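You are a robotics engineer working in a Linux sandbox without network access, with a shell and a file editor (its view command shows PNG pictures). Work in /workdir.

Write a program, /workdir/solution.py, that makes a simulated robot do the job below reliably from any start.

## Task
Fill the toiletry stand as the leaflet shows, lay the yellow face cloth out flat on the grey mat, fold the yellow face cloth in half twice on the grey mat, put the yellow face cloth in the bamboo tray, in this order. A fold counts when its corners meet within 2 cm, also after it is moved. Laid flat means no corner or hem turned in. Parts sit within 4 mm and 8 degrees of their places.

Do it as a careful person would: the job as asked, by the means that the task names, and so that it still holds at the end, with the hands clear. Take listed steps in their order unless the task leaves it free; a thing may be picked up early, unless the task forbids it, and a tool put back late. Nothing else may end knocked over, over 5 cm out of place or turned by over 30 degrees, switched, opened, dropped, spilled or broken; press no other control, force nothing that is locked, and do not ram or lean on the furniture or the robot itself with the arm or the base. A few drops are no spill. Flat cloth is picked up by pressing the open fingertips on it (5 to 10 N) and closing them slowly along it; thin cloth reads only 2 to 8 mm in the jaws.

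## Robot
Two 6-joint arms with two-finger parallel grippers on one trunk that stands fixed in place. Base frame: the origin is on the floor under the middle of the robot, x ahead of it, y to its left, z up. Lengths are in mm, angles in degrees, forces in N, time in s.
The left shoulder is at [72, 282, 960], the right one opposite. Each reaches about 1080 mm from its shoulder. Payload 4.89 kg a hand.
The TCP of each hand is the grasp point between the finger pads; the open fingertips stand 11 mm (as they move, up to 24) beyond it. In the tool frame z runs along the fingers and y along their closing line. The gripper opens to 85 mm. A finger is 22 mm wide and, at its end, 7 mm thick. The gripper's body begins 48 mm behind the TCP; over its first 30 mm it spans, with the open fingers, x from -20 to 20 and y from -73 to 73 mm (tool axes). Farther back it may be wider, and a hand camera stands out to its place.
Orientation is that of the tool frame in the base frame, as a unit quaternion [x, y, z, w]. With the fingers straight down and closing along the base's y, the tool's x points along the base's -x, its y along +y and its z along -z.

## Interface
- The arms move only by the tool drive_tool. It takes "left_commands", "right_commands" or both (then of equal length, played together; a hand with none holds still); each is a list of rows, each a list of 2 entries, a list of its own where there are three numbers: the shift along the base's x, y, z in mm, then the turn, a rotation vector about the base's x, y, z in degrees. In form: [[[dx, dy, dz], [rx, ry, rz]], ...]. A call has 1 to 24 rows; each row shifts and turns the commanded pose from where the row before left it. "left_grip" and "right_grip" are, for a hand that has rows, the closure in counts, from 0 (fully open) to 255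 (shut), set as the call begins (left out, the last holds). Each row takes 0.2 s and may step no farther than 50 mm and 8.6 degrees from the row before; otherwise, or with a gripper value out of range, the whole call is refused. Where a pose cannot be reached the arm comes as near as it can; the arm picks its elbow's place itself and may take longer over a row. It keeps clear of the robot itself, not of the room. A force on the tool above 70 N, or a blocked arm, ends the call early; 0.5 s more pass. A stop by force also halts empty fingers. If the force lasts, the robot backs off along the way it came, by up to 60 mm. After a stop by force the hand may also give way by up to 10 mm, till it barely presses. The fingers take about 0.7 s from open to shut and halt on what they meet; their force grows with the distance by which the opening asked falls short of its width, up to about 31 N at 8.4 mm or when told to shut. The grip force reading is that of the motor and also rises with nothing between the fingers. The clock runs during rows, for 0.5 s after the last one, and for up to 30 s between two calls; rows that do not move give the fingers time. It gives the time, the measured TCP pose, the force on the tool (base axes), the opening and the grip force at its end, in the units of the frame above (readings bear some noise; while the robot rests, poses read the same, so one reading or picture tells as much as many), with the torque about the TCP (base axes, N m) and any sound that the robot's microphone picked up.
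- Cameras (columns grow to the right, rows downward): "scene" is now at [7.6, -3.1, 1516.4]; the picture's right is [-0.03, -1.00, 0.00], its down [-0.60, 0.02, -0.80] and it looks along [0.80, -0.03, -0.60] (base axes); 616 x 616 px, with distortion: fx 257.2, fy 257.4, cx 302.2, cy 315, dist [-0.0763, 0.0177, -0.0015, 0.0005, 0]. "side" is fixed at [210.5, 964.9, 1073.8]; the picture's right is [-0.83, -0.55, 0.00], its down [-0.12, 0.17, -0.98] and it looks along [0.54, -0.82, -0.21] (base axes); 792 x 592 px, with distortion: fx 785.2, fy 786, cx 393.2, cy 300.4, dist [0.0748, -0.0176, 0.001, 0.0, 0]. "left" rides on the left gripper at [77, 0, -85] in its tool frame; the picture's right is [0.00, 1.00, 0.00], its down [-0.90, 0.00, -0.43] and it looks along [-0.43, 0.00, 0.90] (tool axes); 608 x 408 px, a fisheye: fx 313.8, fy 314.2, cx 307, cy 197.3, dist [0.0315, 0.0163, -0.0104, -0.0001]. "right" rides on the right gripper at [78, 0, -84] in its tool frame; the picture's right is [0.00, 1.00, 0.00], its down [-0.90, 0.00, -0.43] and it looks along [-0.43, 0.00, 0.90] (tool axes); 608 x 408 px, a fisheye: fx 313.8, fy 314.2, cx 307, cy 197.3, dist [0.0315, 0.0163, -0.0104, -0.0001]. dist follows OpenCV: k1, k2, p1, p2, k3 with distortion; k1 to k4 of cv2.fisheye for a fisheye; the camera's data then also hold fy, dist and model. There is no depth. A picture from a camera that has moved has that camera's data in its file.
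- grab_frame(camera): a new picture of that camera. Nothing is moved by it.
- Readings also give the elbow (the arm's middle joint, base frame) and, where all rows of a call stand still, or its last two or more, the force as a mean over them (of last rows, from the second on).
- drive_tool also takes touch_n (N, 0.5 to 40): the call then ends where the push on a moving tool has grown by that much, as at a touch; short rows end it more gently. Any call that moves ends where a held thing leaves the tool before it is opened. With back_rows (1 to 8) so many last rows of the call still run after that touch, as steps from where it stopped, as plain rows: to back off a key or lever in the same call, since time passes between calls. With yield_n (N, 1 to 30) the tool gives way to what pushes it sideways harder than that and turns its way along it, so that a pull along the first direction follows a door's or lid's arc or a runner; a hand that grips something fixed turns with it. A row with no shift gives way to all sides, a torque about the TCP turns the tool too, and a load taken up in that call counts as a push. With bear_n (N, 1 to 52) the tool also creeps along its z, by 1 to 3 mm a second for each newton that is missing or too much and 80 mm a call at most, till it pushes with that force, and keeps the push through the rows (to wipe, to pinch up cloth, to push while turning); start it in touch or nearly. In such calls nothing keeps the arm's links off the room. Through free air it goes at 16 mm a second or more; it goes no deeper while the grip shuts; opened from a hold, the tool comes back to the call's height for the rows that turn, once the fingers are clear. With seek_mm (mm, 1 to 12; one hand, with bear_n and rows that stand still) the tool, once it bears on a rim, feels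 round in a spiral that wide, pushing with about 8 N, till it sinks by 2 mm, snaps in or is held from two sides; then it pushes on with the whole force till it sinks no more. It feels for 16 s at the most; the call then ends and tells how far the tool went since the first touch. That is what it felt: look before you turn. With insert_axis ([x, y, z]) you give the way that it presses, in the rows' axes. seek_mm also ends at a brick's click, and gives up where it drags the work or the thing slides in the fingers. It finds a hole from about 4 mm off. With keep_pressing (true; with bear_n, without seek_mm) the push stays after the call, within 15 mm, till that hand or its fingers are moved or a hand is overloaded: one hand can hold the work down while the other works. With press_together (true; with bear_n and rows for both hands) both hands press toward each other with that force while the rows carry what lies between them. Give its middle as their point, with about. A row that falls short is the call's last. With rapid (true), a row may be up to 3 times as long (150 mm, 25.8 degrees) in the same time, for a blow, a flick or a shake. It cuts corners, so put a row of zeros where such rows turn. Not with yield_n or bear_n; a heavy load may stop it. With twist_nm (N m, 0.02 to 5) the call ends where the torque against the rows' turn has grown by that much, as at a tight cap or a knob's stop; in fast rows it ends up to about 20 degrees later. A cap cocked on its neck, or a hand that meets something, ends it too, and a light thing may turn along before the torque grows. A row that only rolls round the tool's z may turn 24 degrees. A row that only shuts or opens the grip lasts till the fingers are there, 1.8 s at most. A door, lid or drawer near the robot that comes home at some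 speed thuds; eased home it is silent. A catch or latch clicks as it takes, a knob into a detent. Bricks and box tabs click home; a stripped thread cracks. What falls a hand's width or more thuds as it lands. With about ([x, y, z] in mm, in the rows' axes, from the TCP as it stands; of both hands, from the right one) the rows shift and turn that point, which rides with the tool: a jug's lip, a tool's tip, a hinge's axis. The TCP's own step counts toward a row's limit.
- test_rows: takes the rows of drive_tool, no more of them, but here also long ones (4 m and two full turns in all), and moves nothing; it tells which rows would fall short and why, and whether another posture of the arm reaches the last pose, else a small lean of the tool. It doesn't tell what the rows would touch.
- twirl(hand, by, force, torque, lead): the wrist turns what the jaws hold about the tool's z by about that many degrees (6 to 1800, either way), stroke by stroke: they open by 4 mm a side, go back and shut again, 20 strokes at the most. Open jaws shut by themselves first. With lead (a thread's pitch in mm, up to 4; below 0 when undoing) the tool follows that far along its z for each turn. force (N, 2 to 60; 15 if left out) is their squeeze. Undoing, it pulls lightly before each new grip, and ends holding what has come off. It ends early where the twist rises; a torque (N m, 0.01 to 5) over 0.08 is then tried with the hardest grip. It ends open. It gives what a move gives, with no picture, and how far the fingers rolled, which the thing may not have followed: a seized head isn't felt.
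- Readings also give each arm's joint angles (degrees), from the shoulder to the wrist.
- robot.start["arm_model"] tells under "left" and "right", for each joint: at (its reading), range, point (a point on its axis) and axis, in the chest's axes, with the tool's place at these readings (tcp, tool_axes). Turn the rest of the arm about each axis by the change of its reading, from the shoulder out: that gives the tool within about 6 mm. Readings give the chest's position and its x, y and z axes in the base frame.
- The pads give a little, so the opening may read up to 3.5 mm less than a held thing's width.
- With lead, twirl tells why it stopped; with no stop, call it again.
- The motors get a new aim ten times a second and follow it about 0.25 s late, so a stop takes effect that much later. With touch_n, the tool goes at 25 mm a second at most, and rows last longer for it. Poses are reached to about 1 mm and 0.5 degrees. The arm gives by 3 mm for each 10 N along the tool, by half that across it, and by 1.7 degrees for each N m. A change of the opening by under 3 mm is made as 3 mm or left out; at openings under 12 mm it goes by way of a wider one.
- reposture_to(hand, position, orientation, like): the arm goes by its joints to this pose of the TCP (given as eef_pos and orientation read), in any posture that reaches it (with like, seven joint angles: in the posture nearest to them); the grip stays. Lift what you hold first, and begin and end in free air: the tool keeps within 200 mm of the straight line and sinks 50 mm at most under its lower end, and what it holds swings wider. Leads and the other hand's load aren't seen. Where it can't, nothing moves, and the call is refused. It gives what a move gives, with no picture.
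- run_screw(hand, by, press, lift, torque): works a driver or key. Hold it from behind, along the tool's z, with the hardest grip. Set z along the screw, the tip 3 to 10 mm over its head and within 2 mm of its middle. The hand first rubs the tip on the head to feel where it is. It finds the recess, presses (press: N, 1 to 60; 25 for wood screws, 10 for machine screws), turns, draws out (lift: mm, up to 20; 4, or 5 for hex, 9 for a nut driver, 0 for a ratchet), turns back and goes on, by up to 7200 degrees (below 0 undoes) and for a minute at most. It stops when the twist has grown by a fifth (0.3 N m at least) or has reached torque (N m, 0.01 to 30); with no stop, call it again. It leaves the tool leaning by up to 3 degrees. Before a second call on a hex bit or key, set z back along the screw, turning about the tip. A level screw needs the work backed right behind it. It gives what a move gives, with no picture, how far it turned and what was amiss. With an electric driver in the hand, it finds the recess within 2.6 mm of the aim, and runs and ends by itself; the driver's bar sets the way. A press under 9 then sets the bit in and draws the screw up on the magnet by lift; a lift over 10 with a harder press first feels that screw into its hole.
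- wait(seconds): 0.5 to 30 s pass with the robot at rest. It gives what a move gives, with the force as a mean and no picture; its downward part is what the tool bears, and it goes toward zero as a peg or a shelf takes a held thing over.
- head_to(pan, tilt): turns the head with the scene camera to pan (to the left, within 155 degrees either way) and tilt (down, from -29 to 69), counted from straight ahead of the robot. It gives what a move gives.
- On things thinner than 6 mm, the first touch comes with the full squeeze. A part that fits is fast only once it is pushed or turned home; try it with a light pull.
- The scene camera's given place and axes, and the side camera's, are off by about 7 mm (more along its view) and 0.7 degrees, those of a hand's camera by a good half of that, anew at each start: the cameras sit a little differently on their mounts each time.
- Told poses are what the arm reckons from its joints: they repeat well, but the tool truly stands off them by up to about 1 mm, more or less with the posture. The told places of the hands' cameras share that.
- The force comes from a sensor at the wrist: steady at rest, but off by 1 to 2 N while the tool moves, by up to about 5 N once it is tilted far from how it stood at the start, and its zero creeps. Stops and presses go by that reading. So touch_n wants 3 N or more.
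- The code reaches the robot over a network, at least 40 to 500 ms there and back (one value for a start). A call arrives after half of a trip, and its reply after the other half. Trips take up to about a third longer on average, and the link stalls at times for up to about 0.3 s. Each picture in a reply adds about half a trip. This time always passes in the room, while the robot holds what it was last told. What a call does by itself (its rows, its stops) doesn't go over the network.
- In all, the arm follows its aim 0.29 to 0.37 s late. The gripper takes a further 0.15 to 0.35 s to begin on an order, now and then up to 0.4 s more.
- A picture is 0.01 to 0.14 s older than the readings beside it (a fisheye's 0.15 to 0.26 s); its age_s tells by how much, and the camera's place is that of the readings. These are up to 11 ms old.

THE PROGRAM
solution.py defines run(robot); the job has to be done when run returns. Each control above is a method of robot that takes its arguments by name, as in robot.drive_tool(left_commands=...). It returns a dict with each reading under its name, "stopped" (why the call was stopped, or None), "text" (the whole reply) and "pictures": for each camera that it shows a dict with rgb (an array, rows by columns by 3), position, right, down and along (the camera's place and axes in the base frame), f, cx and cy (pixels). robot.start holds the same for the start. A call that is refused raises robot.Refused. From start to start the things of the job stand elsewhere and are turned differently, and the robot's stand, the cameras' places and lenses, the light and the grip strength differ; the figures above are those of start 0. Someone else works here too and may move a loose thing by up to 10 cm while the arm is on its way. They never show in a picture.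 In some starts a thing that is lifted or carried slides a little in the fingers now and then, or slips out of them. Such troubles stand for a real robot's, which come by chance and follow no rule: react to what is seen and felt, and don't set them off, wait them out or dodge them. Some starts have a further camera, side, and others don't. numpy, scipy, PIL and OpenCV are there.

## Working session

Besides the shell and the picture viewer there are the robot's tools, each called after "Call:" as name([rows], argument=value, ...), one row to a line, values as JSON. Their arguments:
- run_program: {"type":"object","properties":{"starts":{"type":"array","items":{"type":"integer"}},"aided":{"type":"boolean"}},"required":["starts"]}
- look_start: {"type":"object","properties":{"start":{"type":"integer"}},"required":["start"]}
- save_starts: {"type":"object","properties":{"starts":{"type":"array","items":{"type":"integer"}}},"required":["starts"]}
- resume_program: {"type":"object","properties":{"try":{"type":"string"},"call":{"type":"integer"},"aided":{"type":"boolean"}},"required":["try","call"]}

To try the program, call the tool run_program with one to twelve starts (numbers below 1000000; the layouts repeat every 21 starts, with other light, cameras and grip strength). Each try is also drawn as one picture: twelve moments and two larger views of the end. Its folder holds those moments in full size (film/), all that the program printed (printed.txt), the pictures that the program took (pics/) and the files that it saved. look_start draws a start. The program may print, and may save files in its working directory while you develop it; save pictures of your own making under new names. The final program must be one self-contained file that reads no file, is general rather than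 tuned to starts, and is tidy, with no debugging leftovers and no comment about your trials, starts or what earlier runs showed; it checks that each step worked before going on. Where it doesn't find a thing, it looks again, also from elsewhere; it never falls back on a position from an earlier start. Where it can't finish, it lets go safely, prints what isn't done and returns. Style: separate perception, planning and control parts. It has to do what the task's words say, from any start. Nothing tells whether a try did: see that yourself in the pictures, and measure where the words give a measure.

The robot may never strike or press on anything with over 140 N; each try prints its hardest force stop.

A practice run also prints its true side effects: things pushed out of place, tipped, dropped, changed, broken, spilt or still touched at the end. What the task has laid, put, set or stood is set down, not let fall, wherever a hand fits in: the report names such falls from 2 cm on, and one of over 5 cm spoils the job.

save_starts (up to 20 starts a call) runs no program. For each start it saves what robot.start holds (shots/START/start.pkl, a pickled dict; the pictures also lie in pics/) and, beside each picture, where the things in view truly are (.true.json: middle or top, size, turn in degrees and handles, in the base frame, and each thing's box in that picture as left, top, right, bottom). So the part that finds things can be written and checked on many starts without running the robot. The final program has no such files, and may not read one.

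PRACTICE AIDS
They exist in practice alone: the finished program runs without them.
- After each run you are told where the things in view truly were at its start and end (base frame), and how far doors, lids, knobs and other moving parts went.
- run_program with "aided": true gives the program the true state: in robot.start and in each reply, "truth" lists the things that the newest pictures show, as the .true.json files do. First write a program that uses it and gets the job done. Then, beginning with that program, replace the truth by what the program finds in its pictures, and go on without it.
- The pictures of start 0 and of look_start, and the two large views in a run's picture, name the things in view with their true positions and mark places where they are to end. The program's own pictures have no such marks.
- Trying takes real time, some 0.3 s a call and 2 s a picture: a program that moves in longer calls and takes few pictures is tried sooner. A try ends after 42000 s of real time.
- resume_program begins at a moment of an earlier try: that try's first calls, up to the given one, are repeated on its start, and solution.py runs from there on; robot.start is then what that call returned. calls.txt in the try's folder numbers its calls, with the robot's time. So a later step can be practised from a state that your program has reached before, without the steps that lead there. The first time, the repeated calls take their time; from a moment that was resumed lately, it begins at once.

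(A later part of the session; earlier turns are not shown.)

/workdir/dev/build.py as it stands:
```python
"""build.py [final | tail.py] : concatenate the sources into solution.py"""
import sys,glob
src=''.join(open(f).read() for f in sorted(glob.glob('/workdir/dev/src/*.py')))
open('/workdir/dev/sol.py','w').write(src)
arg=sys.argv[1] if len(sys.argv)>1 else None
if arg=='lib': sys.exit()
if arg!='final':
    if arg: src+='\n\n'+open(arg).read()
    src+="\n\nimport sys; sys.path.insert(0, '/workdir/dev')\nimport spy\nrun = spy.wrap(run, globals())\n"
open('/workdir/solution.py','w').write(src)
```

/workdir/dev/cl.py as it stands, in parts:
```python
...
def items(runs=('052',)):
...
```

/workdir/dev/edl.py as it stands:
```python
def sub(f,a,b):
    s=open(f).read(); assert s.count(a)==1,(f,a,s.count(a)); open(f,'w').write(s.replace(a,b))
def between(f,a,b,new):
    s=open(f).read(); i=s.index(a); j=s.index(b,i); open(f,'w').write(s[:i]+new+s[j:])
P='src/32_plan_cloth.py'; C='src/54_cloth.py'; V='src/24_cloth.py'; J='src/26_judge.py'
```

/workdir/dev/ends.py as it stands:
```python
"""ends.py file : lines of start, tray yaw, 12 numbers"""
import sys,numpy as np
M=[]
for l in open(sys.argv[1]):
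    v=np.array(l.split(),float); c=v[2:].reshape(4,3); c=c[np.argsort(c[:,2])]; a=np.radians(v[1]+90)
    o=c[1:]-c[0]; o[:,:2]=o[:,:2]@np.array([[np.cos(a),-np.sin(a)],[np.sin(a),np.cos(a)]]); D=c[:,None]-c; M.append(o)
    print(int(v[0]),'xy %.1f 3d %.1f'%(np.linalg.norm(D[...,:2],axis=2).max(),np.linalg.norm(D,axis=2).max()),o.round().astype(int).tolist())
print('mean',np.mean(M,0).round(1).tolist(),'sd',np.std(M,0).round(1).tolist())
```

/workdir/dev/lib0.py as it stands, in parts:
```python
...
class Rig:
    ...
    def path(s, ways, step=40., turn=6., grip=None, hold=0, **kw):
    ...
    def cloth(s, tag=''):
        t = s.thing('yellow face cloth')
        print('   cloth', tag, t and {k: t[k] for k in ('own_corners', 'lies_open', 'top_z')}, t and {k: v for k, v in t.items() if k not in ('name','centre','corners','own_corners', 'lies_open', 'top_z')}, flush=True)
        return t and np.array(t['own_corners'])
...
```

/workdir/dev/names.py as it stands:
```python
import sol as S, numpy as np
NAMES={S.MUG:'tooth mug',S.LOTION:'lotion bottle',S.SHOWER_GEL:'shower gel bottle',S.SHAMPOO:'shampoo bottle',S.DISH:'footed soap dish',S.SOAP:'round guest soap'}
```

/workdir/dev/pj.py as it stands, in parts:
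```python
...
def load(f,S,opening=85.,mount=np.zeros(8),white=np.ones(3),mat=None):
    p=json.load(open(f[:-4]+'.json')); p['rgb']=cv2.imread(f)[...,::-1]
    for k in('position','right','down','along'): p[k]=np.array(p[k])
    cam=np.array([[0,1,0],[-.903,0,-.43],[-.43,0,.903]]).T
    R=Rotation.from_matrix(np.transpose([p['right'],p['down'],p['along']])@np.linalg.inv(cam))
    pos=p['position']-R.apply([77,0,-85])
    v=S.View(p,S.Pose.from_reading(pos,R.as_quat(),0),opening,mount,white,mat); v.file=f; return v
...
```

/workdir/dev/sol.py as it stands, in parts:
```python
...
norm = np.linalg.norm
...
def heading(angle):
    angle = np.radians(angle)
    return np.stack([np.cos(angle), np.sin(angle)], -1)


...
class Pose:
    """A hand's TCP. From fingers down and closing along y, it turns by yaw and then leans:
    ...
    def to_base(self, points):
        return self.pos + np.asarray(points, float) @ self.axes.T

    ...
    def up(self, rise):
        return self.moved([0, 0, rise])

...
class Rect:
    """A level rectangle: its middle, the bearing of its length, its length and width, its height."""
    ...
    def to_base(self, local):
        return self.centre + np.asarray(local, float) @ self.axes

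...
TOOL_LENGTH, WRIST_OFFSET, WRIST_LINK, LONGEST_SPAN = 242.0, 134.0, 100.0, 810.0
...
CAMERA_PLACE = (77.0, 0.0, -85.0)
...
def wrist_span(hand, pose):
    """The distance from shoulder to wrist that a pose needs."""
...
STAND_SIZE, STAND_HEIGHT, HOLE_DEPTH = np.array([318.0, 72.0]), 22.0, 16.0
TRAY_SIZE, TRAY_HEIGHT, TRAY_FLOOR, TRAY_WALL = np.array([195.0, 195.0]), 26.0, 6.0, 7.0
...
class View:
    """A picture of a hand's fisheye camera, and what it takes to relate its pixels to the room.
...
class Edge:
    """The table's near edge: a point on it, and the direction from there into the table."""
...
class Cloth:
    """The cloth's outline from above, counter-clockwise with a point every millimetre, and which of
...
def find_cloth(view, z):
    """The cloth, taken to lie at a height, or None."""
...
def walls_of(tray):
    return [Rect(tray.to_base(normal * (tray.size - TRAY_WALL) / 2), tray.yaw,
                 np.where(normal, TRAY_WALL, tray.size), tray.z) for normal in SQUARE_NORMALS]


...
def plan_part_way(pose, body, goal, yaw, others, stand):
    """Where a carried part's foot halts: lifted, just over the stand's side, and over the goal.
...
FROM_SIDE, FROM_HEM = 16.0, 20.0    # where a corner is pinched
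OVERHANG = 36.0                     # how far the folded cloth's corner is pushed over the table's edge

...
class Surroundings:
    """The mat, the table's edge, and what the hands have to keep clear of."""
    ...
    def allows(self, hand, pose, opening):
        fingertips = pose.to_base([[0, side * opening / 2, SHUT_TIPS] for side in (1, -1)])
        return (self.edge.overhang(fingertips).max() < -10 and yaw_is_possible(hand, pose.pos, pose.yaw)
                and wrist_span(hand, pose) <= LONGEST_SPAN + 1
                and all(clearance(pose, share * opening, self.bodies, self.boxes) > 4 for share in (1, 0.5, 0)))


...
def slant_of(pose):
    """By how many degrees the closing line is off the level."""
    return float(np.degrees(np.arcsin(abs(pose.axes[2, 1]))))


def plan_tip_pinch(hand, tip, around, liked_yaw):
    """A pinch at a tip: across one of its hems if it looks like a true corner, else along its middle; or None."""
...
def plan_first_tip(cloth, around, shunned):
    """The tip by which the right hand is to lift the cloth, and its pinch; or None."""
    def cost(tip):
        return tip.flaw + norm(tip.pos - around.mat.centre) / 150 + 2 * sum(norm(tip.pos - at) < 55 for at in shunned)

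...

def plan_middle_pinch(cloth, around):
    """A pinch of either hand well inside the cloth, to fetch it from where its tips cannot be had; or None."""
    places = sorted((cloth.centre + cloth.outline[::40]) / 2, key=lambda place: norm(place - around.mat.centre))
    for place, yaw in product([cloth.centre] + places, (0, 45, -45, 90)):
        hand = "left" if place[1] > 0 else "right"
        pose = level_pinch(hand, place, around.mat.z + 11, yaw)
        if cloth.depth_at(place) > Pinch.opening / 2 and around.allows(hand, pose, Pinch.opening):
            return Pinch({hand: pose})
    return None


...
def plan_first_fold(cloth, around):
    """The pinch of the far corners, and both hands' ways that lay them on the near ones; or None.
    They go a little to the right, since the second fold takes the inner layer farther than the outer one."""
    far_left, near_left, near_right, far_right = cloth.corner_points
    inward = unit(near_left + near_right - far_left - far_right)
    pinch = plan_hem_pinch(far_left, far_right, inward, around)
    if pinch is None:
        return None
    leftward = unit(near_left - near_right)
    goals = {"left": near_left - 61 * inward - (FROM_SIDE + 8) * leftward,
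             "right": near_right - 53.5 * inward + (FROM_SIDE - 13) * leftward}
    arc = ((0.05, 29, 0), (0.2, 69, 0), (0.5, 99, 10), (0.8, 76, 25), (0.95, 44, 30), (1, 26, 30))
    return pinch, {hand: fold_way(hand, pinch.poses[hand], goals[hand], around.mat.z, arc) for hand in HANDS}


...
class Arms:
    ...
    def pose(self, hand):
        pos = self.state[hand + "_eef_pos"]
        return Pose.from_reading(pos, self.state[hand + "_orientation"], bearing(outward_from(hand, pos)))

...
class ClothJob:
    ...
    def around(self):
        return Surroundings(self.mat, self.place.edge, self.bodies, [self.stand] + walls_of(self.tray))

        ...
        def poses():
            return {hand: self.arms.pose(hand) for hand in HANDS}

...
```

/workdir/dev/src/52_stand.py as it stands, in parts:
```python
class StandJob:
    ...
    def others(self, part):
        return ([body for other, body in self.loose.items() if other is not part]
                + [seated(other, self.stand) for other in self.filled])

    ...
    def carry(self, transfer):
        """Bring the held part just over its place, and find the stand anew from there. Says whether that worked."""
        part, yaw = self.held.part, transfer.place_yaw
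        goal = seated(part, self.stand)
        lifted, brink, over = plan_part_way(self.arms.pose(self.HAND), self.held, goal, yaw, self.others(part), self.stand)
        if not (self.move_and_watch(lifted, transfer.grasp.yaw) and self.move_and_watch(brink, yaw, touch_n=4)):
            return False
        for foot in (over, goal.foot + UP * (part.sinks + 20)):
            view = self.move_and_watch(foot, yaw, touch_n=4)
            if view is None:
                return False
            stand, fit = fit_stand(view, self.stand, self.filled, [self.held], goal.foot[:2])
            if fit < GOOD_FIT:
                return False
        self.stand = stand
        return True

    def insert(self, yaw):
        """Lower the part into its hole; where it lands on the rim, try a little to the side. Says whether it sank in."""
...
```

```bash
cd /workdir/dev; cat > t164.py <<'EOF'
import json,sys,importlib
from PIL import Image
S=importlib.import_module(sys.argv[1]); globals().update({k:v for k,v in vars(S).items() if not k.startswith('__')})
d='/workdir/runs/121_start164/pics/387_left'
pic=json.load(open(d+'.json')); pic['rgb']=np.array(Image.open(d+'.png').convert('RGB'))
for k in ('position','right','down','along'): pic[k]=np.array(pic[k])
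mat=Rect(np.array([785.,100]),0.,MAT_SIZE,743.)
w=pic['rgb'][255:275,200:240].reshape(-1,3).mean(0)
v=View(pic,Pose(np.array([675.,110,1118]),0.,np.array([6.,0])),85.,np.zeros(8),w/w.mean(),mat)
c=find_cloth(v,746.)
st=Rect(np.array([813.,345]),4.,STAND_SIZE,762.)
ar=Surroundings(mat,Edge(np.array([580.,0]),np.array([1.,0])),[],[st])
print([(t.pos.round().tolist(),round(float(t.flaw),2)) for t in c.tips])
t,p=plan_first_tip(c,ar,[np.array([677.,228]),np.array([677.,-28])]); q=p.poses['right']; print(t.pos.round(),q.pos.round(),q.lean,q.up(45).to_base(CAMERA_PLACE).round())
EOF
python3 t164.py final_121; cat > /tmp/e4.py <<'EOF'
import sys; sys.path.insert(0,'/workdir/dev')
from edl import *
sub(P,'''OVERHANG = 36.0 ''','''MOST_LEAN, MOST_SLANT = 40.0, 24.0  # of a pinching hand, so that only its fingertips get to the table
OVERHANG = 36.0 ''')
sub(P,'''                and wrist_span(hand, pose) <= LONGEST_SPAN + 1
''','''                and wrist_span(hand, pose) <= LONGEST_SPAN + 1
                and norm(pose.lean) < MOST_LEAN and slant_of(pose) < MOST_SLANT
''')
between(P,'    def cost(tip):\n        return tip.flaw','def plan_middle_pinch','''    def cost(option):
        tip, pinch = option
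        return (tip.flaw + norm(tip.pos - around.mat.centre) / 150 + (norm(pinch.poses["right"].lean) / 22) ** 2
                + 2 * sum(norm(tip.pos - at) < 55 for at in shunned))

    options = [(tip, plan_tip_pinch("right", tip, around, 0)) for tip in cloth.tips]
    return min(((tip, pinch) for tip, pinch in options if pinch), key=cost, default=None)


''')
sub(P,'(FROM_SIDE + 8) * leftward','(FROM_SIDE + 7) * leftward')
sub(P,'(FROM_SIDE - 13) * leftward','(FROM_SIDE - 11.5) * leftward')
sub('src/52_stand.py','''        lifted, brink, over = plan_part_way(self.arms.pose(self.HAND), self.held, goal, yaw, self.others(part), self.stand)''','''        lifted, brink, over = plan_part_way(self.arms.pose(self.HAND), self.held, goal, yaw,
                                            self.others(part), self.stand)''')
EOF
python3 /tmp/e4.py; python3 build.py lib; python3 t164.py sol
```

```text
Traceback (most recent call last):
  File "/workdir/dev/t164.py", line 7, in <module>
    mat=Rect(np.array([785.,100]),0.,MAT_SIZE,743.)
                                     ^^^^^^^^
NameError: name 'MAT_SIZE' is not defined. Did you mean: 'TRAY_SIZE'?
Traceback (most recent call last):
  File "/workdir/dev/t164.py", line 7, in <module>
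    mat=Rect(np.array([785.,100]),0.,MAT_SIZE,743.)
                                     ^^^^^^^^
NameError: name 'MAT_SIZE' is not defined. Did you mean: 'TRAY_SIZE'?
```

```bash
cd /workdir/dev; grep -n "MAT_\|\.white" sol.py | head -12; sed -i 's/MAT_SIZE/np.full(2,MAT_SIDE)/; s#w/w.mean()#w#' t164.py;  python3 t164.py final_121; python3 t164.py sol
```

```text
221:MAT_THICKNESS = 3.0
338:        self.white, self.mat = white, mat
405:        tone = np.log((self.rgb + 6) / self.white)
536:    z = USUAL_TABLE_HEIGHT + MAT_THICKNESS
579:    points = at_height(points + 12 * normals, mat.z - MAT_THICKNESS)
598:    z, points = mat.z - MAT_THICKNESS, []
1473:        self.white, self.mat = {hand: np.ones(3) for hand in HANDS}, None
1490:        return View(picture, self.pose(hand), self.opening(hand), self.mount[hand], self.white[hand], self.mat)
1558:        arms.white, arms.mat = {hand: table_colour(views[hand], self.mat) for hand in HANDS}, self.mat
1559:        self.table_z = self.mat.z - MAT_THICKNESS
1562:                view.white = arms.white[hand]Traceback (most recent call last):
  File "/workdir/dev/t164.py", line 7, in <module>
    mat=Rect(np.array([785.,100]),0.,np.full(2,MAT_SIDE),743.)
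                                               ^^^^^^^^
NameError: name 'MAT_SIDE' is not defined
Traceback (most recent call last):
  File "/workdir/dev/t164.py", line 7, in <module>
    mat=Rect(np.array([785.,100]),0.,np.full(2,MAT_SIDE),743.)
                                               ^^^^^^^^
NameError: name 'MAT_SIDE' is not defined
```

```bash
cd /workdir/dev; sed -i 's/np.full(2,MAT_SIDE)/np.full(2,360.)/' t164.py;  python3 t164.py final_121; python3 t164.py sol
```

```text
[([927.0, -50.0], 0.48), ([928.0, 234.0], 0.39), ([666.0, 241.0], 0.89), ([665.0, -53.0], 0.4)]
[928. 234.] [898. 208. 768.] [46.34963265 21.45572042] [785. 191. 812.]
[([927.0, -50.0], 0.48), ([928.0, 234.0], 0.39), ([666.0, 241.0], 0.89), ([665.0, -53.0], 0.4)]
[927. -50.] [912. -31. 777.] [ 5.98455557 -0.43022626] [826. -25. 898.]
```

```bash
cd /workdir/dev; grep -n "pickle" spy.py; cat > t165.py <<'EOF'
import glob,pickle,re,collections
import sol as S, final_121 as O
from sol import *
cnt=collections.Counter()
for d in sorted(glob.glob('/workdir/runs/119_*')+glob.glob('/workdir/runs/120_*'))[:21]:
    fs=sorted(glob.glob(d+'/v*.pkl')); i=[k for k,f in enumerate(fs) if 'pinch' in f][0]
    x=pickle.load(open(fs[i-1],'rb'))
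    v=x if isinstance(x,View) else None
    if v is None: print(type(x),x.keys() if isinstance(x,dict) else [type(a) for a in x]); break
EOF
python3 t165.py; grep -n "def load" -A8 *.py | head -20
```

```text
2:import sys,pickle,time,functools,traceback,os
42:            pickle.dump(d,open(f'v{s.n:03d}_{w}.pkl','wb'))
79:    d=pickle.load(open(f,'rb'))
91:    D=[pickle.load(open(f,'rb')) for f in sorted(glob.glob(f'/workdir/runs/{run}/v*.pkl'))[13:]]
<class 'dict'> dict_keys(['picture', 'hand', 'pos', 'quat', 'opening', 'truth', 'known', 'mount', 'white', 'mat'])
pj.py:4:def load(f,S,opening=85.,mount=np.zeros(8),white=np.ones(3),mat=None):
pj.py-5-    p=json.load(open(f[:-4]+'.json')); p['rgb']=cv2.imread(f)[...,::-1]
pj.py-6-    for k in('position','right','down','along'): p[k]=np.array(p[k])
pj.py-7-    cam=np.array([[0,1,0],[-.903,0,-.43],[-.43,0,.903]]).T
pj.py-8-    R=Rotation.from_matrix(np.transpose([p['right'],p['down'],p['along']])@np.linalg.inv(cam))
pj.py-9-    pos=p['position']-R.apply([77,0,-85])
pj.py-10-    v=S.View(p,S.Pose.from_reading(pos,R.as_quat(),0),opening,mount,white,mat); v.file=f; return v
pj.py-11-def calib(d,S):
pj.py-12-    L=[f for f in sorted(glob.glob(d+'/pics/*_left.png'),key=lambda f:int(f.split('/')[-1].split('_')[0]))][1:]
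--
spy.py:78:def load(f,S):
spy.py-79-    d=pickle.load(open(f,'rb'))
spy.py-80-    v=S.View(d['picture'],S.Pose.from_reading(d['pos'],d['quat'],0),d['opening'],np.r_[d.get('mount',np.zeros(6)),0,0][:8],d.get('white',np.ones(3)),S.Rect(*d['mat']) if d.get('mat') else S.Rect(np.array(d['known']['grey mat']['top'][:2]),0.,np.array([348.,358.]),743.) if 'grey mat' in d['known'] else None)
spy.py-81-    v.truth={t['name']:t for t in d['truth'] or [] if 'centre' in t or t['name']=='grey mat'}; v.known=d['known']; v.hand=d['hand']; v.file=f
spy.py-82-    return v
spy.py-83-def variant():
spy.py-84-    import fcntl
spy.py-85-    with open('/workdir/dev/queue.txt','r+') as f:
spy.py-86-        fcntl.flock(f,fcntl.LOCK_EX); L=f.read().splitlines(); f.seek(0); f.truncate(); f.write('\n'.join(L[1:]))
--
```

```bash
cd /workdir/dev; cat > t165.py <<'EOF'
import glob,pickle,re,collections,spy
import sol as S, final_121 as O
from sol import *
from multiprocessing import Pool
def one(d):
    fs=sorted(glob.glob(d+'/v*.pkl')); i=[k for k,f in enumerate(fs) if 'pinch' in f][0]
    v=spy.load(fs[i-1],S); c=find_cloth(v,746.); t=v.known['bamboo tray']
    tray=Rect(np.array((t.get('centre') or t['top'])[:2]),t['yaw']+90,TRAY_SIZE,766.)
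    args=(v.mat,Edge(np.array([v.mat.centre[0]-205,0]),np.array([1.,0])),[],walls_of(tray))
    out=[]
    for sh in [np.zeros(2)]+[100*heading(a) for a in range(0,360,45)]:
        k=Cloth(c.outline+sh,c.seen,c.z); r=plan_first_tip(k,Surroundings(*args),[]); o=O.plan_first_tip(k,O.Surroundings(*args),[])
        f=lambda r:'%.0f'%norm(r[1].poses['right'].lean)
        out.append((f(r) if r else 'mid' if plan_middle_pinch(k,Surroundings(*args)) else 'NONE')+('' if r and o and r[0] is o[0] else '(%s)'%(f(o) if o else '-')))
    return d[-3:]+' '+' '.join(out)
with Pool(6) as p: print('\n'.join(p.map(one,sorted(glob.glob('/workdir/runs/119_*')+glob.glob('/workdir/runs/120_*'))[:21])))
EOF
time python3 t165.py
```

```text
136 0 12 8 0 0 6 0 0 2
137 0 4 2 0 0 0 0 0 0
138 0 16 14 0 0 0 0 0 6
139 0 6 2 0 4(14) 0 0 0 0
140 0 10 6 0 0 0 0 0 3
141 0 23 19 2 0 6 14 0 14
142 0 16 14 0 0 0 0(12) 0 6
143 0 20 20 6 0 0 4(18) 0 8
144 0 6 4 0 0 0 4 0 0
145 0 18 14 0 0 0 0 0 8
146 0 12 8 0 0 8 0 0 4
147 0 8 4 0 8 0 4 0 0
148 0 8 2 0 8 0 8 0 0
149 0 4 2 0 0 0 2 0 0
150 0 2 0 0 6 0 0 0 0
151 0 14 12 0 0 6 0 0 4
152 0 18 14 0 0 0 0 0 6
153 0 3 0 0 0 0 2 0 0
154 0 2 0 0 0 0 0 0 0
155 0 10 8 0 0 2 0 0 2
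156 0 10 6 0 0 0(2) 0(8) 0 2
real	0m16.478s
user	0m30.473s
sys	0m1.082s
```

```bash
cd /workdir/dev; python3 build.py final; python3 names.py; diff final_121.py ../solution.py; cp ../solution.py cand_122.py; rm -rf src_bak14; cp -r src src_bak14
```

```text
1193a1194
> MOST_LEAN, MOST_SLANT = 40.0, 24.0  # of a pinching hand, so that only its fingertips get to the table
1218a1220
>                 and norm(pose.lean) < MOST_LEAN and slant_of(pose) < MOST_SLANT
1262,1263c1264,1267
<     def cost(tip):
<         return tip.flaw + norm(tip.pos - around.mat.centre) / 150 + 2 * sum(norm(tip.pos - at) < 55 for at in shunned)
---
>     def cost(option):
>         tip, pinch = option
>         return (tip.flaw + norm(tip.pos - around.mat.centre) / 150 + (norm(pinch.poses["right"].lean) / 22) ** 2
>                 + 2 * sum(norm(tip.pos - at) < 55 for at in shunned))
1265,1269c1269,1270
<     for tip in sorted(cloth.tips, key=cost):
<         pinch = plan_tip_pinch("right", tip, around, 0)
<         if pinch:
<             return tip, pinch
<     return None
---
>     options = [(tip, plan_tip_pinch("right", tip, around, 0)) for tip in cloth.tips]
>     return min(((tip, pinch) for tip, pinch in options if pinch), key=cost, default=None)
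1381,1382c1382,1383
<     goals = {"left": near_left - 61 * inward - (FROM_SIDE + 8) * leftward,
<              "right": near_right - 53.5 * inward + (FROM_SIDE - 13) * leftward}
---
>     goals = {"left": near_left - 61 * inward - (FROM_SIDE + 7) * leftward,
>              "right": near_right - 53.5 * inward + (FROM_SIDE - 11.5) * leftward}
1739c1740,1741
<         lifted, brink, over = plan_part_way(self.arms.pose(self.HAND), self.held, goal, yaw, self.others(part), self.stand)
---
>         lifted, brink, over = plan_part_way(self.arms.pose(self.HAND), self.held, goal, yaw,
>                                             self.others(part), self.stand)
```

Call:
run_program(starts=[172,173,174,175,176,177,178,179,180,183,184,185])

```text
start 172: the program ran to its end; ended at 628 s after 272 calls; force stops 0; side effects: none; picture: runs/122_start172/film.png
truly, at the start (base frame, mm): toiletry stand middle [808.0, 251.0, 751.0], turned -95.0 degrees; footed soap dish middle [869.0, 351.0, 756.0], turned 171.0 degrees; shampoo bottle middle [688.0, 528.0, 782.0], turned 43.0 degrees; shower gel bottle middle [725.0, 375.0, 782.0], turned -121.0 degrees; lotion bottle middle [899.0, 435.0, 782.0], turned -98.0 degrees; tooth mug middle [822.0, 510.0, 777.0], turned -132.0 degrees; round guest soap middle [655.0, 433.0, 750.0], turned -22.0 degrees; yellow face cloth middle [1021.0, -300.0, 757.0], its own corners [[1083.0, -207.0, 743.0], [1063.0, -355.0, 743.0], [1021.0, -406.0, 743.0], [907.0, -212.0, 748.0]], 37% lying open; grey mat top [785.0, 0.0, 743.0], turned -90.0 degrees; bamboo tray top [720.0, -321.0, 746.0], turned -81.0 degrees; bamboo tray middle [720.0, -321.0, 753.0], turned -81.0 degrees
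truly, at the end (base frame, mm): toiletry stand middle [808.0, 251.0, 751.0], turned -95.0 degrees; footed soap dish middle [695.0, 262.0, 762.0], turned 162.0 degrees; shampoo bottle middle [760.0, 256.0, 788.0], turned 21.0 degrees; shower gel bottle middle [813.0, 250.0, 788.0], turned -130.0 degrees; lotion bottle middle [868.0, 246.0, 788.0], turned -112.0 degrees; tooth mug middle [929.0, 240.0, 783.0], turned -151.0 degrees; round guest soap middle [695.0, 262.0, 782.0], turned -36.0 degrees; yellow face cloth middle [720.0, -323.0, 758.0], its own corners [[662.0, -401.0, 761.0], [663.0, -394.0, 770.0], [660.0, -393.0, 749.0], [664.0, -405.0, 755.0]], 27% lying open; grey mat top [785.0, 0.0, 743.0], turned -90.0 degrees; bamboo tray top [720.0, -321.0, 746.0], turned -81.0 degrees; bamboo tray middle [720.0, -321.0, 753.0], turned -81.0 degrees
Done: the stand is filled, and the folded cloth lies in the tray.

start 173: the program ran to its end; ended at 679 s after 327 calls; force stops 0; side effects: none; picture: runs/122_start173/film.png
truly, at the start (base frame, mm): toiletry stand middle [798.0, 211.0, 751.0], turned -89.0 degrees; footed soap dish middle [642.0, 312.0, 756.0], turned -130.0 degrees; shampoo bottle middle [808.0, 333.0, 782.0], turned 121.0 degrees; shower gel bottle middle [888.0, 358.0, 782.0], turned -159.0 degrees; lotion bottle middle [759.0, 449.0, 782.0], turned -153.0 degrees; tooth mug middle [738.0, 301.0, 777.0], turned -23.0 degrees; round guest soap middle [690.0, 407.0, 750.0], turned -71.0 degrees; yellow face cloth middle [1001.0, -354.0, 757.0], its own corners [[1084.0, -278.0, 743.0], [1029.0, -418.0, 743.0], [979.0, -457.0, 743.0], [920.0, -240.0, 747.0]], 36% lying open; grey mat top [785.0, -50.0, 743.0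], turned -90.0 degrees; bamboo tray top [724.0, -410.0, 746.0], turned -85.0 degrees; bamboo tray middle [724.0, -410.0, 753.0], turned -85.0 degrees
truly, at the end (base frame, mm): toiletry stand middle [798.0, 211.0, 751.0], turned -89.0 degrees; footed soap dish middle [683.0, 209.0, 762.0], turned -138.0 degrees; shampoo bottle middle [749.0, 210.0, 788.0], turned 111.0 degrees; shower gel bottle middle [803.0, 210.0, 788.0], turned -175.0 degrees; lotion bottle middle [857.0, 211.0, 788.0], turned -171.0 degrees; tooth mug middle [920.0, 212.0, 783.0], turned -8.0 degrees; round guest soap middle [684.0, 209.0, 782.0], turned -93.0 degrees; yellow face cloth middle [722.0, -413.0, 760.0], its own corners [[661.0, -487.0, 761.0], [659.0, -480.0, 767.0], [656.0, -480.0, 749.0], [662.0, -490.0, 755.0]], 27% lying open; grey mat top [785.0, -50.0, 743.0], turned -90.0 degrees; bamboo tray top [724.0, -410.0, 746.0], turned -85.0 degrees; bamboo tray middle [724.0, -410.0, 753.0], turned -85.0 degrees
Done: the stand is filled, and the folded cloth lies in the tray.

start 174: the program ran to its end; ended at 698 s after 299 calls; force stops 0; side effects: none; picture: runs/122_start174/film.png
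truly, at the start (base frame, mm): toiletry stand middle [782.0, 245.0, 751.0], turned -91.0 degrees; footed soap dish middle [877.0, 377.0, 756.0], turned 0.0 degrees; shampoo bottle middle [887.0, 547.0, 782.0], turned 13.0 degrees; shower gel bottle middle [980.0, 262.0, 782.0], turned 54.0 degrees; lotion bottle middle [711.0, 334.0, 782.0], turned -162.0 degrees; tooth mug middle [802.0, 368.0, 777.0], turned -6.0 degrees; round guest soap middle [814.0, 521.0, 750.0], turned -1.0 degrees; yellow face cloth middle [984.0, -329.0, 760.0], its own corners [[1045.0, -236.0, 743.0], [1036.0, -377.0, 743.0], [1005.0, -432.0, 743.0], [865.0, -254.0, 748.0]], 36% lying open; grey mat top [785.0, 0.0, 743.0], turned -90.0 degrees; bamboo tray top [712.0, -332.0, 746.0], turned -93.0 degrees; bamboo tray middle [712.0, -332.0, 753.0], turned -93.0 degrees
truly, at the end (base frame, mm): toiletry stand middle [782.0, 246.0, 751.0], turned -91.0 degrees; footed soap dish middle [667.0, 248.0, 762.0], turned -12.0 degrees; shampoo bottle middle [733.0, 247.0, 788.0], turned -4.0 degrees; shower gel bottle middle [787.0, 246.0, 788.0], turned 54.0 degrees; lotion bottle middle [841.0, 246.0, 788.0], turned -168.0 degrees; tooth mug middle [903.0, 244.0, 783.0], turned -14.0 degrees; round guest soap middle [667.0, 248.0, 782.0], turned -26.0 degrees; yellow face cloth middle [709.0, -330.0, 760.0], its own corners [[638.0, -399.0, 760.0], [635.0, -383.0, 765.0], [638.0, -386.0, 749.0], [639.0, -394.0, 754.0]], 27% lying open; grey mat top [785.0, 0.0, 743.0], turned -90.0 degrees; bamboo tray top [712.0, -332.0, 746.0], turned -93.0 degrees; bamboo tray middle [712.0, -332.0, 753.0], turned -93.0 degrees
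Done: the stand is filled, and the folded cloth lies in the tray.

start 175: the program ran to its end; ended at 987 s after 416 calls; force stops 0; side effects: none; picture: runs/122_start175/film.png
truly, at the start (base frame, mm): toiletry stand middle [804.0, 232.0, 751.0], turned -90.0 degrees; footed soap dish middle [676.0, 327.0, 756.0], turned -68.0 degrees; shampoo bottle middle [663.0, 450.0, 782.0], turned -62.0 degrees; shower gel bottle middle [953.0, 510.0, 782.0], turned 20.0 degrees; lotion bottle middle [804.0, 388.0, 782.0], turned 113.0 degrees; tooth mug middle [955.0, 427.0, 777.0], turned -175.0 degrees; round guest soap middle [981.0, 315.0, 750.0], turned 171.0 degrees; yellow face cloth middle [974.0, -349.0, 759.0], its own corners [[1036.0, -261.0, 743.0], [1017.0, -404.0, 743.0], [976.0, -454.0, 743.0], [857.0, -269.0, 748.0]], 35% lying open; grey mat top [785.0, 0.0, 743.0], turned -90.0 degrees; bamboo tray top [713.0, -356.0, 746.0], turned -87.0 degrees; bamboo tray middle [713.0, -356.0, 753.0], turned -87.0 degrees
truly, at the end (base frame, mm): toiletry stand middle [804.0, 232.0, 751.0], turned -90.0 degrees; footed soap dish middle [689.0, 232.0, 762.0], turned -46.0 degrees; shampoo bottle middle [756.0, 232.0, 788.0], turned -81.0 degrees; shower gel bottle middle [809.0, 231.0, 788.0], turned 1.0 degrees; lotion bottle middle [862.0, 231.0, 788.0], turned 103.0 degrees; tooth mug middle [926.0, 231.0, 783.0], turned -142.0 degrees; round guest soap middle [689.0, 231.0, 782.0], turned 131.0 degrees; yellow face cloth middle [710.0, -359.0, 758.0], its own corners [[641.0, -421.0, 749.0], [643.0, -422.0, 770.0], [645.0, -430.0, 760.0], [647.0, -433.0, 752.0]], 27% lying open; grey mat top [785.0, 0.0, 743.0], turned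 -90.0 degrees; bamboo tray top [713.0, -356.0, 746.0], turned -87.0 degrees; bamboo tray middle [713.0, -356.0, 753.0], turned -87.0 degrees
Done: the stand is filled, and the folded cloth lies in the tray.

start 176: the program ran to its end; ended at 917 s after 404 calls; force stops 0; side effects: none; picture: runs/122_start176/film.png
truly, at the start (base frame, mm): toiletry stand middle [794.0, 245.0, 751.0], turned -86.0 degrees; footed soap dish middle [729.0, 392.0, 756.0], turned -69.0 degrees; shampoo bottle middle [836.0, 382.0, 782.0], turned -71.0 degrees; shower gel bottle middle [783.0, 554.0, 782.0], turned 116.0 degrees; lotion bottle middle [964.0, 499.0, 782.0], turned -131.0 degrees; tooth mug middle [931.0, 383.0, 777.0], turned 141.0 degrees; round guest soap middle [721.0, 489.0, 750.0], turned 74.0 degrees; yellow face cloth middle [1015.0, -328.0, 759.0], its own corners [[1077.0, -239.0, 743.0], [1065.0, -377.0, 743.0], [1033.0, -432.0, 743.0], [897.0, -248.0, 748.0]], 36% lying open; grey mat top [785.0, 0.0, 743.0], turned -90.0 degrees; bamboo tray top [715.0, -334.0, 746.0], turned -88.0 degrees; bamboo tray middle [715.0, -334.0, 753.0], turned -88.0 degrees
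truly, at the end (base frame, mm): toiletry stand middle [794.0, 245.0, 751.0], turned -86.0 degrees; footed soap dish middle [679.0, 237.0, 762.0], turned -84.0 degrees; shampoo bottle middle [746.0, 241.0, 788.0], turned -84.0 degrees; shower gel bottle middle [799.0, 245.0, 788.0], turned 92.0 degrees; lotion bottle middle [852.0, 248.0, 788.0], turned -147.0 degrees; tooth mug middle [916.0, 252.0, 783.0], turned 133.0 degrees; round guest soap middle [680.0, 238.0, 782.0], turned 53.0 degrees; yellow face cloth middle [715.0, -334.0, 758.0], its own corners [[643.0, -393.0, 768.0], [648.0, -405.0, 758.0], [646.0, -403.0, 752.0], [642.0, -390.0, 749.0]], 27% lying open; grey mat top [785.0, 0.0, 743.0], turned -90.0 degrees; bamboo tray top [715.0, -334.0, 746.0], turned -88.0 degrees; bamboo tray middle [715.0, -334.0, 753.0], turned -88.0 degrees
Done: the stand is filled, and the folded cloth lies in the tray.

start 177: the program ran to its end; ended at 609 s after 295 calls; force stops 0; side effects: none; picture: runs/122_start177/film.png
truly, at the start (base frame, mm): toiletry stand middle [790.0, 154.0, 751.0], turned -95.0 degrees; footed soap dish middle [728.0, 443.0, 756.0], turned -119.0 degrees; shampoo bottle middle [641.0, 448.0, 782.0], turned -120.0 degrees; shower gel bottle middle [859.0, 279.0, 782.0], turned -11.0 degrees; lotion bottle middle [641.0, 253.0, 782.0], turned 53.0 degrees; tooth mug middle [933.0, 283.0, 777.0], turned -36.0 degrees; round guest soap middle [739.0, 309.0, 750.0], turned -74.0 degrees; yellow face cloth middle [1011.0, -400.0, 758.0], its own corners [[1074.0, -308.0, 743.0], [1048.0, -457.0, 744.0], [1012.0, -501.0, 743.0], [903.0, -314.0, 747.0]], 35% lying open; grey mat top [785.0, -100.0, 743.0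], turned -90.0 degrees; bamboo tray top [699.0, -460.0, 746.0], turned -91.0 degrees; bamboo tray middle [699.0, -460.0, 753.0], turned -91.0 degrees
truly, at the end (base frame, mm): toiletry stand middle [790.0, 154.0, 751.0], turned -95.0 degrees; footed soap dish middle [676.0, 164.0, 762.0], turned -143.0 degrees; shampoo bottle middle [741.0, 159.0, 788.0], turned -144.0 degrees; shower gel bottle middle [796.0, 154.0, 788.0], turned -21.0 degrees; lotion bottle middle [850.0, 150.0, 788.0], turned 65.0 degrees; tooth mug middle [911.0, 145.0, 783.0], turned -48.0 degrees; round guest soap middle [677.0, 165.0, 782.0], turned -89.0 degrees; yellow face cloth middle [701.0, -460.0, 758.0], its own corners [[626.0, -519.0, 761.0], [631.0, -517.0, 767.0], [628.0, -518.0, 749.0], [630.0, -531.0, 753.0]], 27% lying open; grey mat top [785.0, -100.0, 743.0], turned -90.0 degrees; bamboo tray top [699.0, -460.0, 746.0], turned -91.0 degrees; bamboo tray middle [699.0, -460.0, 753.0], turned -91.0 degrees
Done: the stand is filled, and the folded cloth lies in the tray.

start 178: the program ran to its end; ended at 1860 s after 816 calls; force stops 0; side effects: none; picture: runs/122_start178/film.png
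truly, at the start (base frame, mm): toiletry stand middle [834.0, 301.0, 751.0], turned -88.0 degrees; footed soap dish middle [617.0, 399.0, 756.0], turned 17.0 degrees; shampoo bottle middle [825.0, 409.0, 782.0], turned 129.0 degrees; shower gel bottle middle [736.0, 623.0, 782.0], turned 5.0 degrees; lotion bottle middle [884.0, 529.0, 782.0], turned -26.0 degrees; tooth mug middle [942.0, 435.0, 777.0], turned -64.0 degrees; round guest soap middle [640.0, 488.0, 750.0], turned -126.0 degrees; yellow face cloth middle [1009.0, -288.0, 760.0], its own corners [[1074.0, -199.0, 743.0], [1060.0, -339.0, 743.0], [1027.0, -392.0, 743.0], [892.0, -208.0, 748.0]], 35% lying open; grey mat top [785.0, 50.0, 743.0], turned -90.0 degrees; bamboo tray top [715.0, -251.0, 746.0], turned -94.0 degrees; bamboo tray middle [715.0, -251.0, 753.0], turned -94.0 degrees
truly, at the end (base frame, mm): toiletry stand middle [834.0, 301.0, 751.0], turned -88.0 degrees; footed soap dish middle [719.0, 297.0, 762.0], turned 9.0 degrees; shampoo bottle middle [785.0, 299.0, 788.0], turned 121.0 degrees; shower gel bottle middle [840.0, 301.0, 788.0], turned -40.0 degrees; lotion bottle middle [893.0, 302.0, 788.0], turned -42.0 degrees; tooth mug middle [954.0, 305.0, 783.0], turned -72.0 degrees; round guest soap middle [719.0, 298.0, 782.0], turned -144.0 degrees; yellow face cloth middle [710.0, -250.0, 760.0], its own corners [[642.0, -319.0, 754.0], [641.0, -303.0, 749.0], [642.0, -310.0, 773.0], [641.0, -320.0, 760.0]], 27% lying open; grey mat top [785.0, 50.0, 743.0], turned -90.0 degrees; bamboo tray top [715.0, -252.0, 746.0], turned -94.0 degrees
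Done: the stand is filled, and the folded cloth lies in the tray.

start 179: the program ran to its end; ended at 644 s after 297 calls; force stops 0; side effects: none; picture: runs/122_start179/film.png
truly, at the start (base frame, mm): toiletry stand middle [841.0, 236.0, 751.0], turned -91.0 degrees; footed soap dish middle [823.0, 554.0, 756.0], turned -127.0 degrees; shampoo bottle middle [978.0, 445.0, 782.0], turned 73.0 degrees; shower gel bottle middle [631.0, 358.0, 782.0], turned -128.0 degrees; lotion bottle middle [802.0, 311.0, 782.0], turned 77.0 degrees; tooth mug middle [793.0, 409.0, 777.0], turned -134.0 degrees; round guest soap middle [946.0, 362.0, 750.0], turned -151.0 degrees; yellow face cloth middle [983.0, -288.0, 760.0], its own corners [[1027.0, -190.0, 743.0], [1036.0, -332.0, 743.0], [1013.0, -389.0, 743.0], [862.0, -219.0, 747.0]], 34% lying open; grey mat top [785.0, 0.0, 743.0], turned -90.0 degrees; bamboo tray top [711.0, -346.0, 746.0], turned -99.0 degrees; bamboo tray middle [711.0, -346.0, 753.0], turned -99.0 degrees
truly, at the end (base frame, mm): toiletry stand middle [841.0, 236.0, 751.0], turned -91.0 degrees; footed soap dish middle [727.0, 237.0, 762.0], turned -153.0 degrees; shampoo bottle middle [792.0, 237.0, 788.0], turned 58.0 degrees; shower gel bottle middle [846.0, 236.0, 788.0], turned -135.0 degrees; lotion bottle middle [900.0, 235.0, 788.0], turned 133.0 degrees; tooth mug middle [961.0, 234.0, 783.0], turned -130.0 degrees; round guest soap middle [725.0, 238.0, 782.0], turned -143.0 degrees; yellow face cloth middle [709.0, -341.0, 758.0], its own corners [[632.0, -393.0, 769.0], [633.0, -403.0, 760.0], [635.0, -400.0, 754.0], [627.0, -388.0, 753.0]], 27% lying open; grey mat top [785.0, 0.0, 743.0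], turned -90.0 degrees; bamboo tray top [711.0, -346.0, 746.0], turned -99.0 degrees; bamboo tray middle [711.0, -346.0, 753.0], turned -99.0 degrees
Done: the stand is filled, and the folded cloth lies in the tray.

start 180: the program ran to its end; ended at 577 s after 270 calls; force stops 0; side effects: none; picture: runs/122_start180/film.png
truly, at the start (base frame, mm): toiletry stand middle [844.0, 271.0, 751.0], turned -87.0 degrees; footed soap dish middle [622.0, 362.0, 756.0], turned -157.0 degrees; shampoo bottle middle [849.0, 511.0, 782.0], turned -83.0 degrees; shower gel bottle middle [719.0, 388.0, 782.0], turned 169.0 degrees; lotion bottle middle [787.0, 391.0, 782.0], turned -61.0 degrees; tooth mug middle [667.0, 462.0, 777.0], turned 98.0 degrees; round guest soap middle [874.0, 375.0, 750.0], turned -109.0 degrees; yellow face cloth middle [1027.0, -274.0, 758.0], its own corners [[1089.0, -184.0, 743.0], [1075.0, -328.0, 743.0], [1038.0, -378.0, 743.0], [910.0, -193.0, 748.0]], 36% lying open; grey mat top [785.0, 0.0, 743.0], turned -90.0 degrees; bamboo tray top [733.0, -352.0, 746.0], turned -93.0 degrees; bamboo tray middle [733.0, -352.0, 753.0], turned -93.0 degrees
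truly, at the end (base frame, mm): toiletry stand middle [844.0, 272.0, 751.0], turned -87.0 degrees; footed soap dish middle [729.0, 266.0, 762.0], turned -164.0 degrees; shampoo bottle middle [796.0, 270.0, 788.0], turned -101.0 degrees; shower gel bottle middle [850.0, 273.0, 788.0], turned 161.0 degrees; lotion bottle middle [904.0, 276.0, 788.0], turned -68.0 degrees; tooth mug middle [966.0, 279.0, 783.0], turned 85.0 degrees; round guest soap middle [730.0, 266.0, 782.0], turned -118.0 degrees; yellow face cloth middle [735.0, -353.0, 758.0], its own corners [[660.0, -416.0, 760.0], [666.0, -413.0, 767.0], [665.0, -411.0, 749.0], [666.0, -425.0, 756.0]], 27% lying open; grey mat top [785.0, 0.0, 743.0], turned -90.0 degrees; bamboo tray top [733.0, -352.0, 746.0], turned -93.0 degrees; bamboo tray middle [733.0, -352.0, 753.0], turned -93.0 degrees
Done: the stand is filled, and the folded cloth lies in the tray.

start 183: the program ran to its end; ended at 872 s after 395 calls; force stops 0; side effects: none; picture: runs/122_start183/film.png
truly, at the start (base frame, mm): toiletry stand middle [873.0, 244.0, 751.0], turned -90.0 degrees; footed soap dish middle [757.0, 502.0, 756.0], turned 142.0 degrees; shampoo bottle middle [910.0, 487.0, 782.0], turned 56.0 degrees; shower gel bottle middle [682.0, 381.0, 782.0], turned -19.0 degrees; lotion bottle middle [677.0, 554.0, 782.0], turned -95.0 degrees; tooth mug middle [906.0, 370.0, 777.0], turned 147.0 degrees; round guest soap middle [779.0, 353.0, 750.0], turned -93.0 degrees; yellow face cloth middle [1048.0, -373.0, 759.0], its own corners [[1128.0, -299.0, 743.0], [1085.0, -432.0, 743.0], [1044.0, -479.0, 743.0], [950.0, -270.0, 748.0]], 36% lying open; grey mat top [835.0, 0.0, 743.0],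 turned -90.0 degrees; bamboo tray top [767.0, -359.0, 746.0], turned -81.0 degrees; bamboo tray middle [767.0, -359.0, 753.0], turned -81.0 degrees
truly, at the end (base frame, mm): toiletry stand middle [873.0, 244.0, 751.0], turned -90.0 degrees; footed soap dish middle [758.0, 244.0, 762.0], turned 121.0 degrees; shampoo bottle middle [823.0, 245.0, 788.0], turned 38.0 degrees; shower gel bottle middle [878.0, 245.0, 788.0], turned -27.0 degrees; lotion bottle middle [932.0, 243.0, 788.0], turned -118.0 degrees; tooth mug middle [994.0, 243.0, 783.0], turned 140.0 degrees; round guest soap middle [758.0, 244.0, 782.0], turned -97.0 degrees; yellow face cloth middle [767.0, -357.0, 758.0], its own corners [[705.0, -426.0, 768.0], [710.0, -438.0, 762.0], [707.0, -433.0, 756.0], [703.0, -425.0, 750.0]], 27% lying open; grey mat top [835.0, 0.0, 743.0], turned -90.0 degrees; bamboo tray top [767.0, -359.0, 746.0], turned -81.0 degrees
Done: the stand is filled, and the folded cloth lies in the tray.

start 184: the program ran to its end; ended at 552 s after 271 calls; force stops 0; side effects: none; picture: runs/122_start184/film.png
truly, at the start (base frame, mm): toiletry stand middle [829.0, 240.0, 751.0], turned -92.0 degrees; footed soap dish middle [664.0, 357.0, 756.0], turned -79.0 degrees; shampoo bottle middle [744.0, 400.0, 782.0], turned -69.0 degrees; shower gel bottle middle [671.0, 482.0, 782.0], turned -145.0 degrees; lotion bottle middle [748.0, 334.0, 782.0], turned -99.0 degrees; tooth mug middle [940.0, 330.0, 777.0], turned -12.0 degrees; round guest soap middle [846.0, 348.0, 750.0], turned 95.0 degrees; yellow face cloth middle [995.0, -306.0, 761.0], its own corners [[1086.0, -242.0, 743.0], [1024.0, -367.0, 743.0], [983.0, -409.0, 745.0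], [909.0, -193.0, 748.0]], 36% lying open; grey mat top [785.0, 0.0, 743.0], turned -90.0 degrees; bamboo tray top [723.0, -348.0, 746.0], turned -99.0 degrees; bamboo tray middle [723.0, -348.0, 753.0], turned -99.0 degrees
truly, at the end (base frame, mm): toiletry stand middle [829.0, 240.0, 751.0], turned -92.0 degrees; footed soap dish middle [713.0, 244.0, 762.0], turned -90.0 degrees; shampoo bottle middle [780.0, 242.0, 788.0], turned -82.0 degrees; shower gel bottle middle [834.0, 240.0, 788.0], turned -165.0 degrees; lotion bottle middle [887.0, 237.0, 788.0], turned -59.0 degrees; tooth mug middle [950.0, 235.0, 783.0], turned -3.0 degrees; round guest soap middle [714.0, 243.0, 782.0], turned 87.0 degrees; yellow face cloth middle [723.0, -350.0, 758.0], its own corners [[643.0, -404.0, 761.0], [644.0, -399.0, 767.0], [642.0, -397.0, 749.0], [643.0, -407.0, 753.0]], 27% lying open; grey mat top [785.0, 0.0, 743.0], turned -90.0 degrees; bamboo tray top [723.0, -348.0, 746.0], turned -99.0 degrees; bamboo tray middle [723.0, -348.0, 753.0], turned -99.0 degrees
Done: the stand is filled, and the folded cloth lies in the tray.

start 185: the program ran to its end; ended at 735 s after 323 calls; force stops 0; side effects: none; picture: runs/122_start185/film.png
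truly, at the start (base frame, mm): toiletry stand middle [813.0, 345.0, 751.0], turned -86.0 degrees; footed soap dish middle [761.0, 461.0, 756.0], turned -29.0 degrees; shampoo bottle middle [964.0, 541.0, 782.0], turned 26.0 degrees; shower gel bottle middle [642.0, 513.0, 782.0], turned 42.0 degrees; lotion bottle middle [874.0, 561.0, 782.0], turned -125.0 degrees; tooth mug middle [944.0, 459.0, 777.0], turned 31.0 degrees; round guest soap middle [700.0, 587.0, 750.0], turned 26.0 degrees; yellow face cloth middle [995.0, -182.0, 759.0], its own corners [[1064.0, -95.0, 743.0], [1036.0, -237.0, 743.0], [998.0, -285.0, 743.0], [892.0, -87.0, 748.0]], 35% lying open; grey mat top [785.0, 100.0, 743.0], turned -90.0 degrees; bamboo tray top [729.0, -253.0, 746.0], turned -89.0 degrees; bamboo tray middle [729.0, -253.0, 753.0], turned -89.0 degrees
truly, at the end (base frame, mm): toiletry stand middle [813.0, 345.0, 751.0], turned -86.0 degrees; footed soap dish middle [698.0, 338.0, 762.0], turned -40.0 degrees; shampoo bottle middle [764.0, 342.0, 788.0], turned 12.0 degrees; shower gel bottle middle [818.0, 346.0, 788.0], turned 27.0 degrees; lotion bottle middle [872.0, 349.0, 788.0], turned -140.0 degrees; tooth mug middle [934.0, 353.0, 783.0], turned 9.0 degrees; round guest soap middle [698.0, 338.0, 782.0], turned 7.0 degrees; yellow face cloth middle [725.0, -245.0, 760.0], its own corners [[667.0, -322.0, 761.0], [661.0, -309.0, 765.0], [658.0, -313.0, 749.0], [665.0, -318.0, 756.0]], 27% lying open; grey mat top [785.0, 100.0, 743.0], turned -90.0 degrees; bamboo tray top [729.0, -253.0, 746.0], turned -89.0 degrees
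Done: the stand is filled, and the folded cloth lies in the tray.
```

```bash
cd /workdir/dev; cp cand_122.py final_122.py; cmp final_122.py ../solution.py && echo same; cat > e122.txt <<'EOF'
172 -81 662 -401 761 663 -394 770 660 -393 749 664 -405 755
173 -85 661 -487 761 659 -480 767 656 -480 749 662 -490 755
174 -93 638 -399 760 635 -383 765 638 -386 749 639 -394 754
175 -87 641 -421 749 643 -422 770 645 -430 760 647 -433 752
176 -88 643 -393 768 648 -405 758 646 -403 752 642 -390 749
177 -91 626 -519 761 631 -517 767 628 -518 749 630 -531 753
178 -94 642 -319 754 641 -303 749 642 -310 773 641 -320 760
179 -99 632 -393 769 633 -403 760 635 -400 754 627 -388 753
180 -93 660 -416 760 666 -413 767 665 -411 749 666 -425 756
183 -81 705 -426 768 710 -438 762 707 -433 756 703 -425 750
184 -99 643 -404 761 644 -399 767 642 -397 749 643 -407 753
185 -89 667 -322 761 661 -309 765 658 -313 749 665 -318 756
EOF
python3 ends.py e122.txt; python3 - <<'EOF'
import numpy as np
# stand x,y,yaw ; dish, shampoo, gel, lotion, mug, soap
D={172:(808,251,-95,695,262,760,256,813,250,868,246,929,240,695,262),173:(798,211,-89,683,209,749,210,803,210,857,211,920,212,684,209),
174:(782,246,-91,667,248,733,247,787,246,841,246,903,244,667,248),175:(804,232,-90,689,232,756,232,809,231,862,231,926,231,689,231),
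176:(794,245,-86,679,237,746,241,799,245,852,248,916,252,680,238),177:(790,154,-95,676,164,741,159,796,154,850,150,911,145,677,165),
178:(834,301,-88,719,297,785,299,840,301,893,302,954,305,719,298),179:(841,236,-91,727,237,792,237,846,236,900,235,961,234,725,238),
180:(844,272,-87,729,266,796,270,850,273,904,276,966,279,730,266),183:(873,244,-90,758,244,823,245,878,245,932,243,994,243,758,244),
184:(829,240,-92,713,244,780,242,834,240,887,237,950,235,714,243),185:(813,345,-86,698,338,764,342,818,346,872,349,934,353,698,338)}
h=np.array([-115,-49,5,59,121,-115.])
for k,v in D.items():
    a=np.radians(v[2]+90); g=np.array(v[:2])+h[:,None]*[np.cos(a),np.sin(a)]
    print(k,np.linalg.norm(np.reshape(v[3:],(6,2))-g,axis=1).max().round(1),end=' | ')
from PIL import Image, ImageDraw
import glob
m=Image.new('RGB',(4*400,3*268))
for i,d in enumerate(sorted(glob.glob('/workdir/runs/122_*'))):
    f=sorted(glob.glob(d+'/pics/*_right.png'))[-2]
    a=Image.open(f).resize((400,268)); ImageDraw.Draw(a).text((4,4),d[-3:],fill='red'); m.paste(a,(i%4*400,i//4*268))
m.save('/tmp/m.png')
EOF
```

```text
same
172 xy 12.6 3d 21.2 [[2, -12, 6], [1, -8, 12], [3, -1, 21]]
173 xy 11.7 3d 18.2 [[5, -10, 6], [4, -7, 12], [3, 0, 18]]
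174 xy 16.3 3d 17.0 [[1, -8, 5], [1, -13, 11], [-3, 3, 16]]
175 xy 13.4 3d 21.5 [[5, -12, 3], [4, -9, 11], [2, -1, 21]]
176 xy 16.2 3d 19.3 [[4, -13, 3], [5, -15, 9], [1, -3, 19]]
177 xy 14.0 3d 19.8 [[2, -13, 4], [-2, -1, 12], [3, 1, 18]]
178 xy 17.0 3d 25.0 [[2, -16, 5], [1, -17, 11], [1, -7, 24]]
179 xy 16.2 3d 17.6 [[10, -11, 1], [8, -14, 7], [6, -4, 16]]
180 xy 14.0 3d 18.1 [[2, -14, 7], [-5, -5, 11], [1, -2, 18]]
183 xy 14.8 3d 19.0 [[3, -9, 6], [5, -14, 12], [2, -1, 18]]
184 xy 10.0 3d 18.2 [[3, -10, 4], [2, -7, 12], [2, -2, 18]]
185 xy 14.3 3d 17.5 [[7, -5, 7], [9, -9, 12], [3, 4, 16]]
mean [[3.8, -11.1, 4.8], [2.8, -10.0, 11.0], [2.0, -1.2, 18.6]] sd [[2.4, 2.8, 1.7], [3.8, 4.5, 1.5], [2.0, 2.8, 2.3]]
172 1.8 | 173 1.5 | 174 1.0 | 175 1.4 | 176 1.9 | 177 1.8 | 178 1.1 | 179 1.4 | 180 1.4 | 183 1.4 | 184 1.3 | 185 1.1 | 
```

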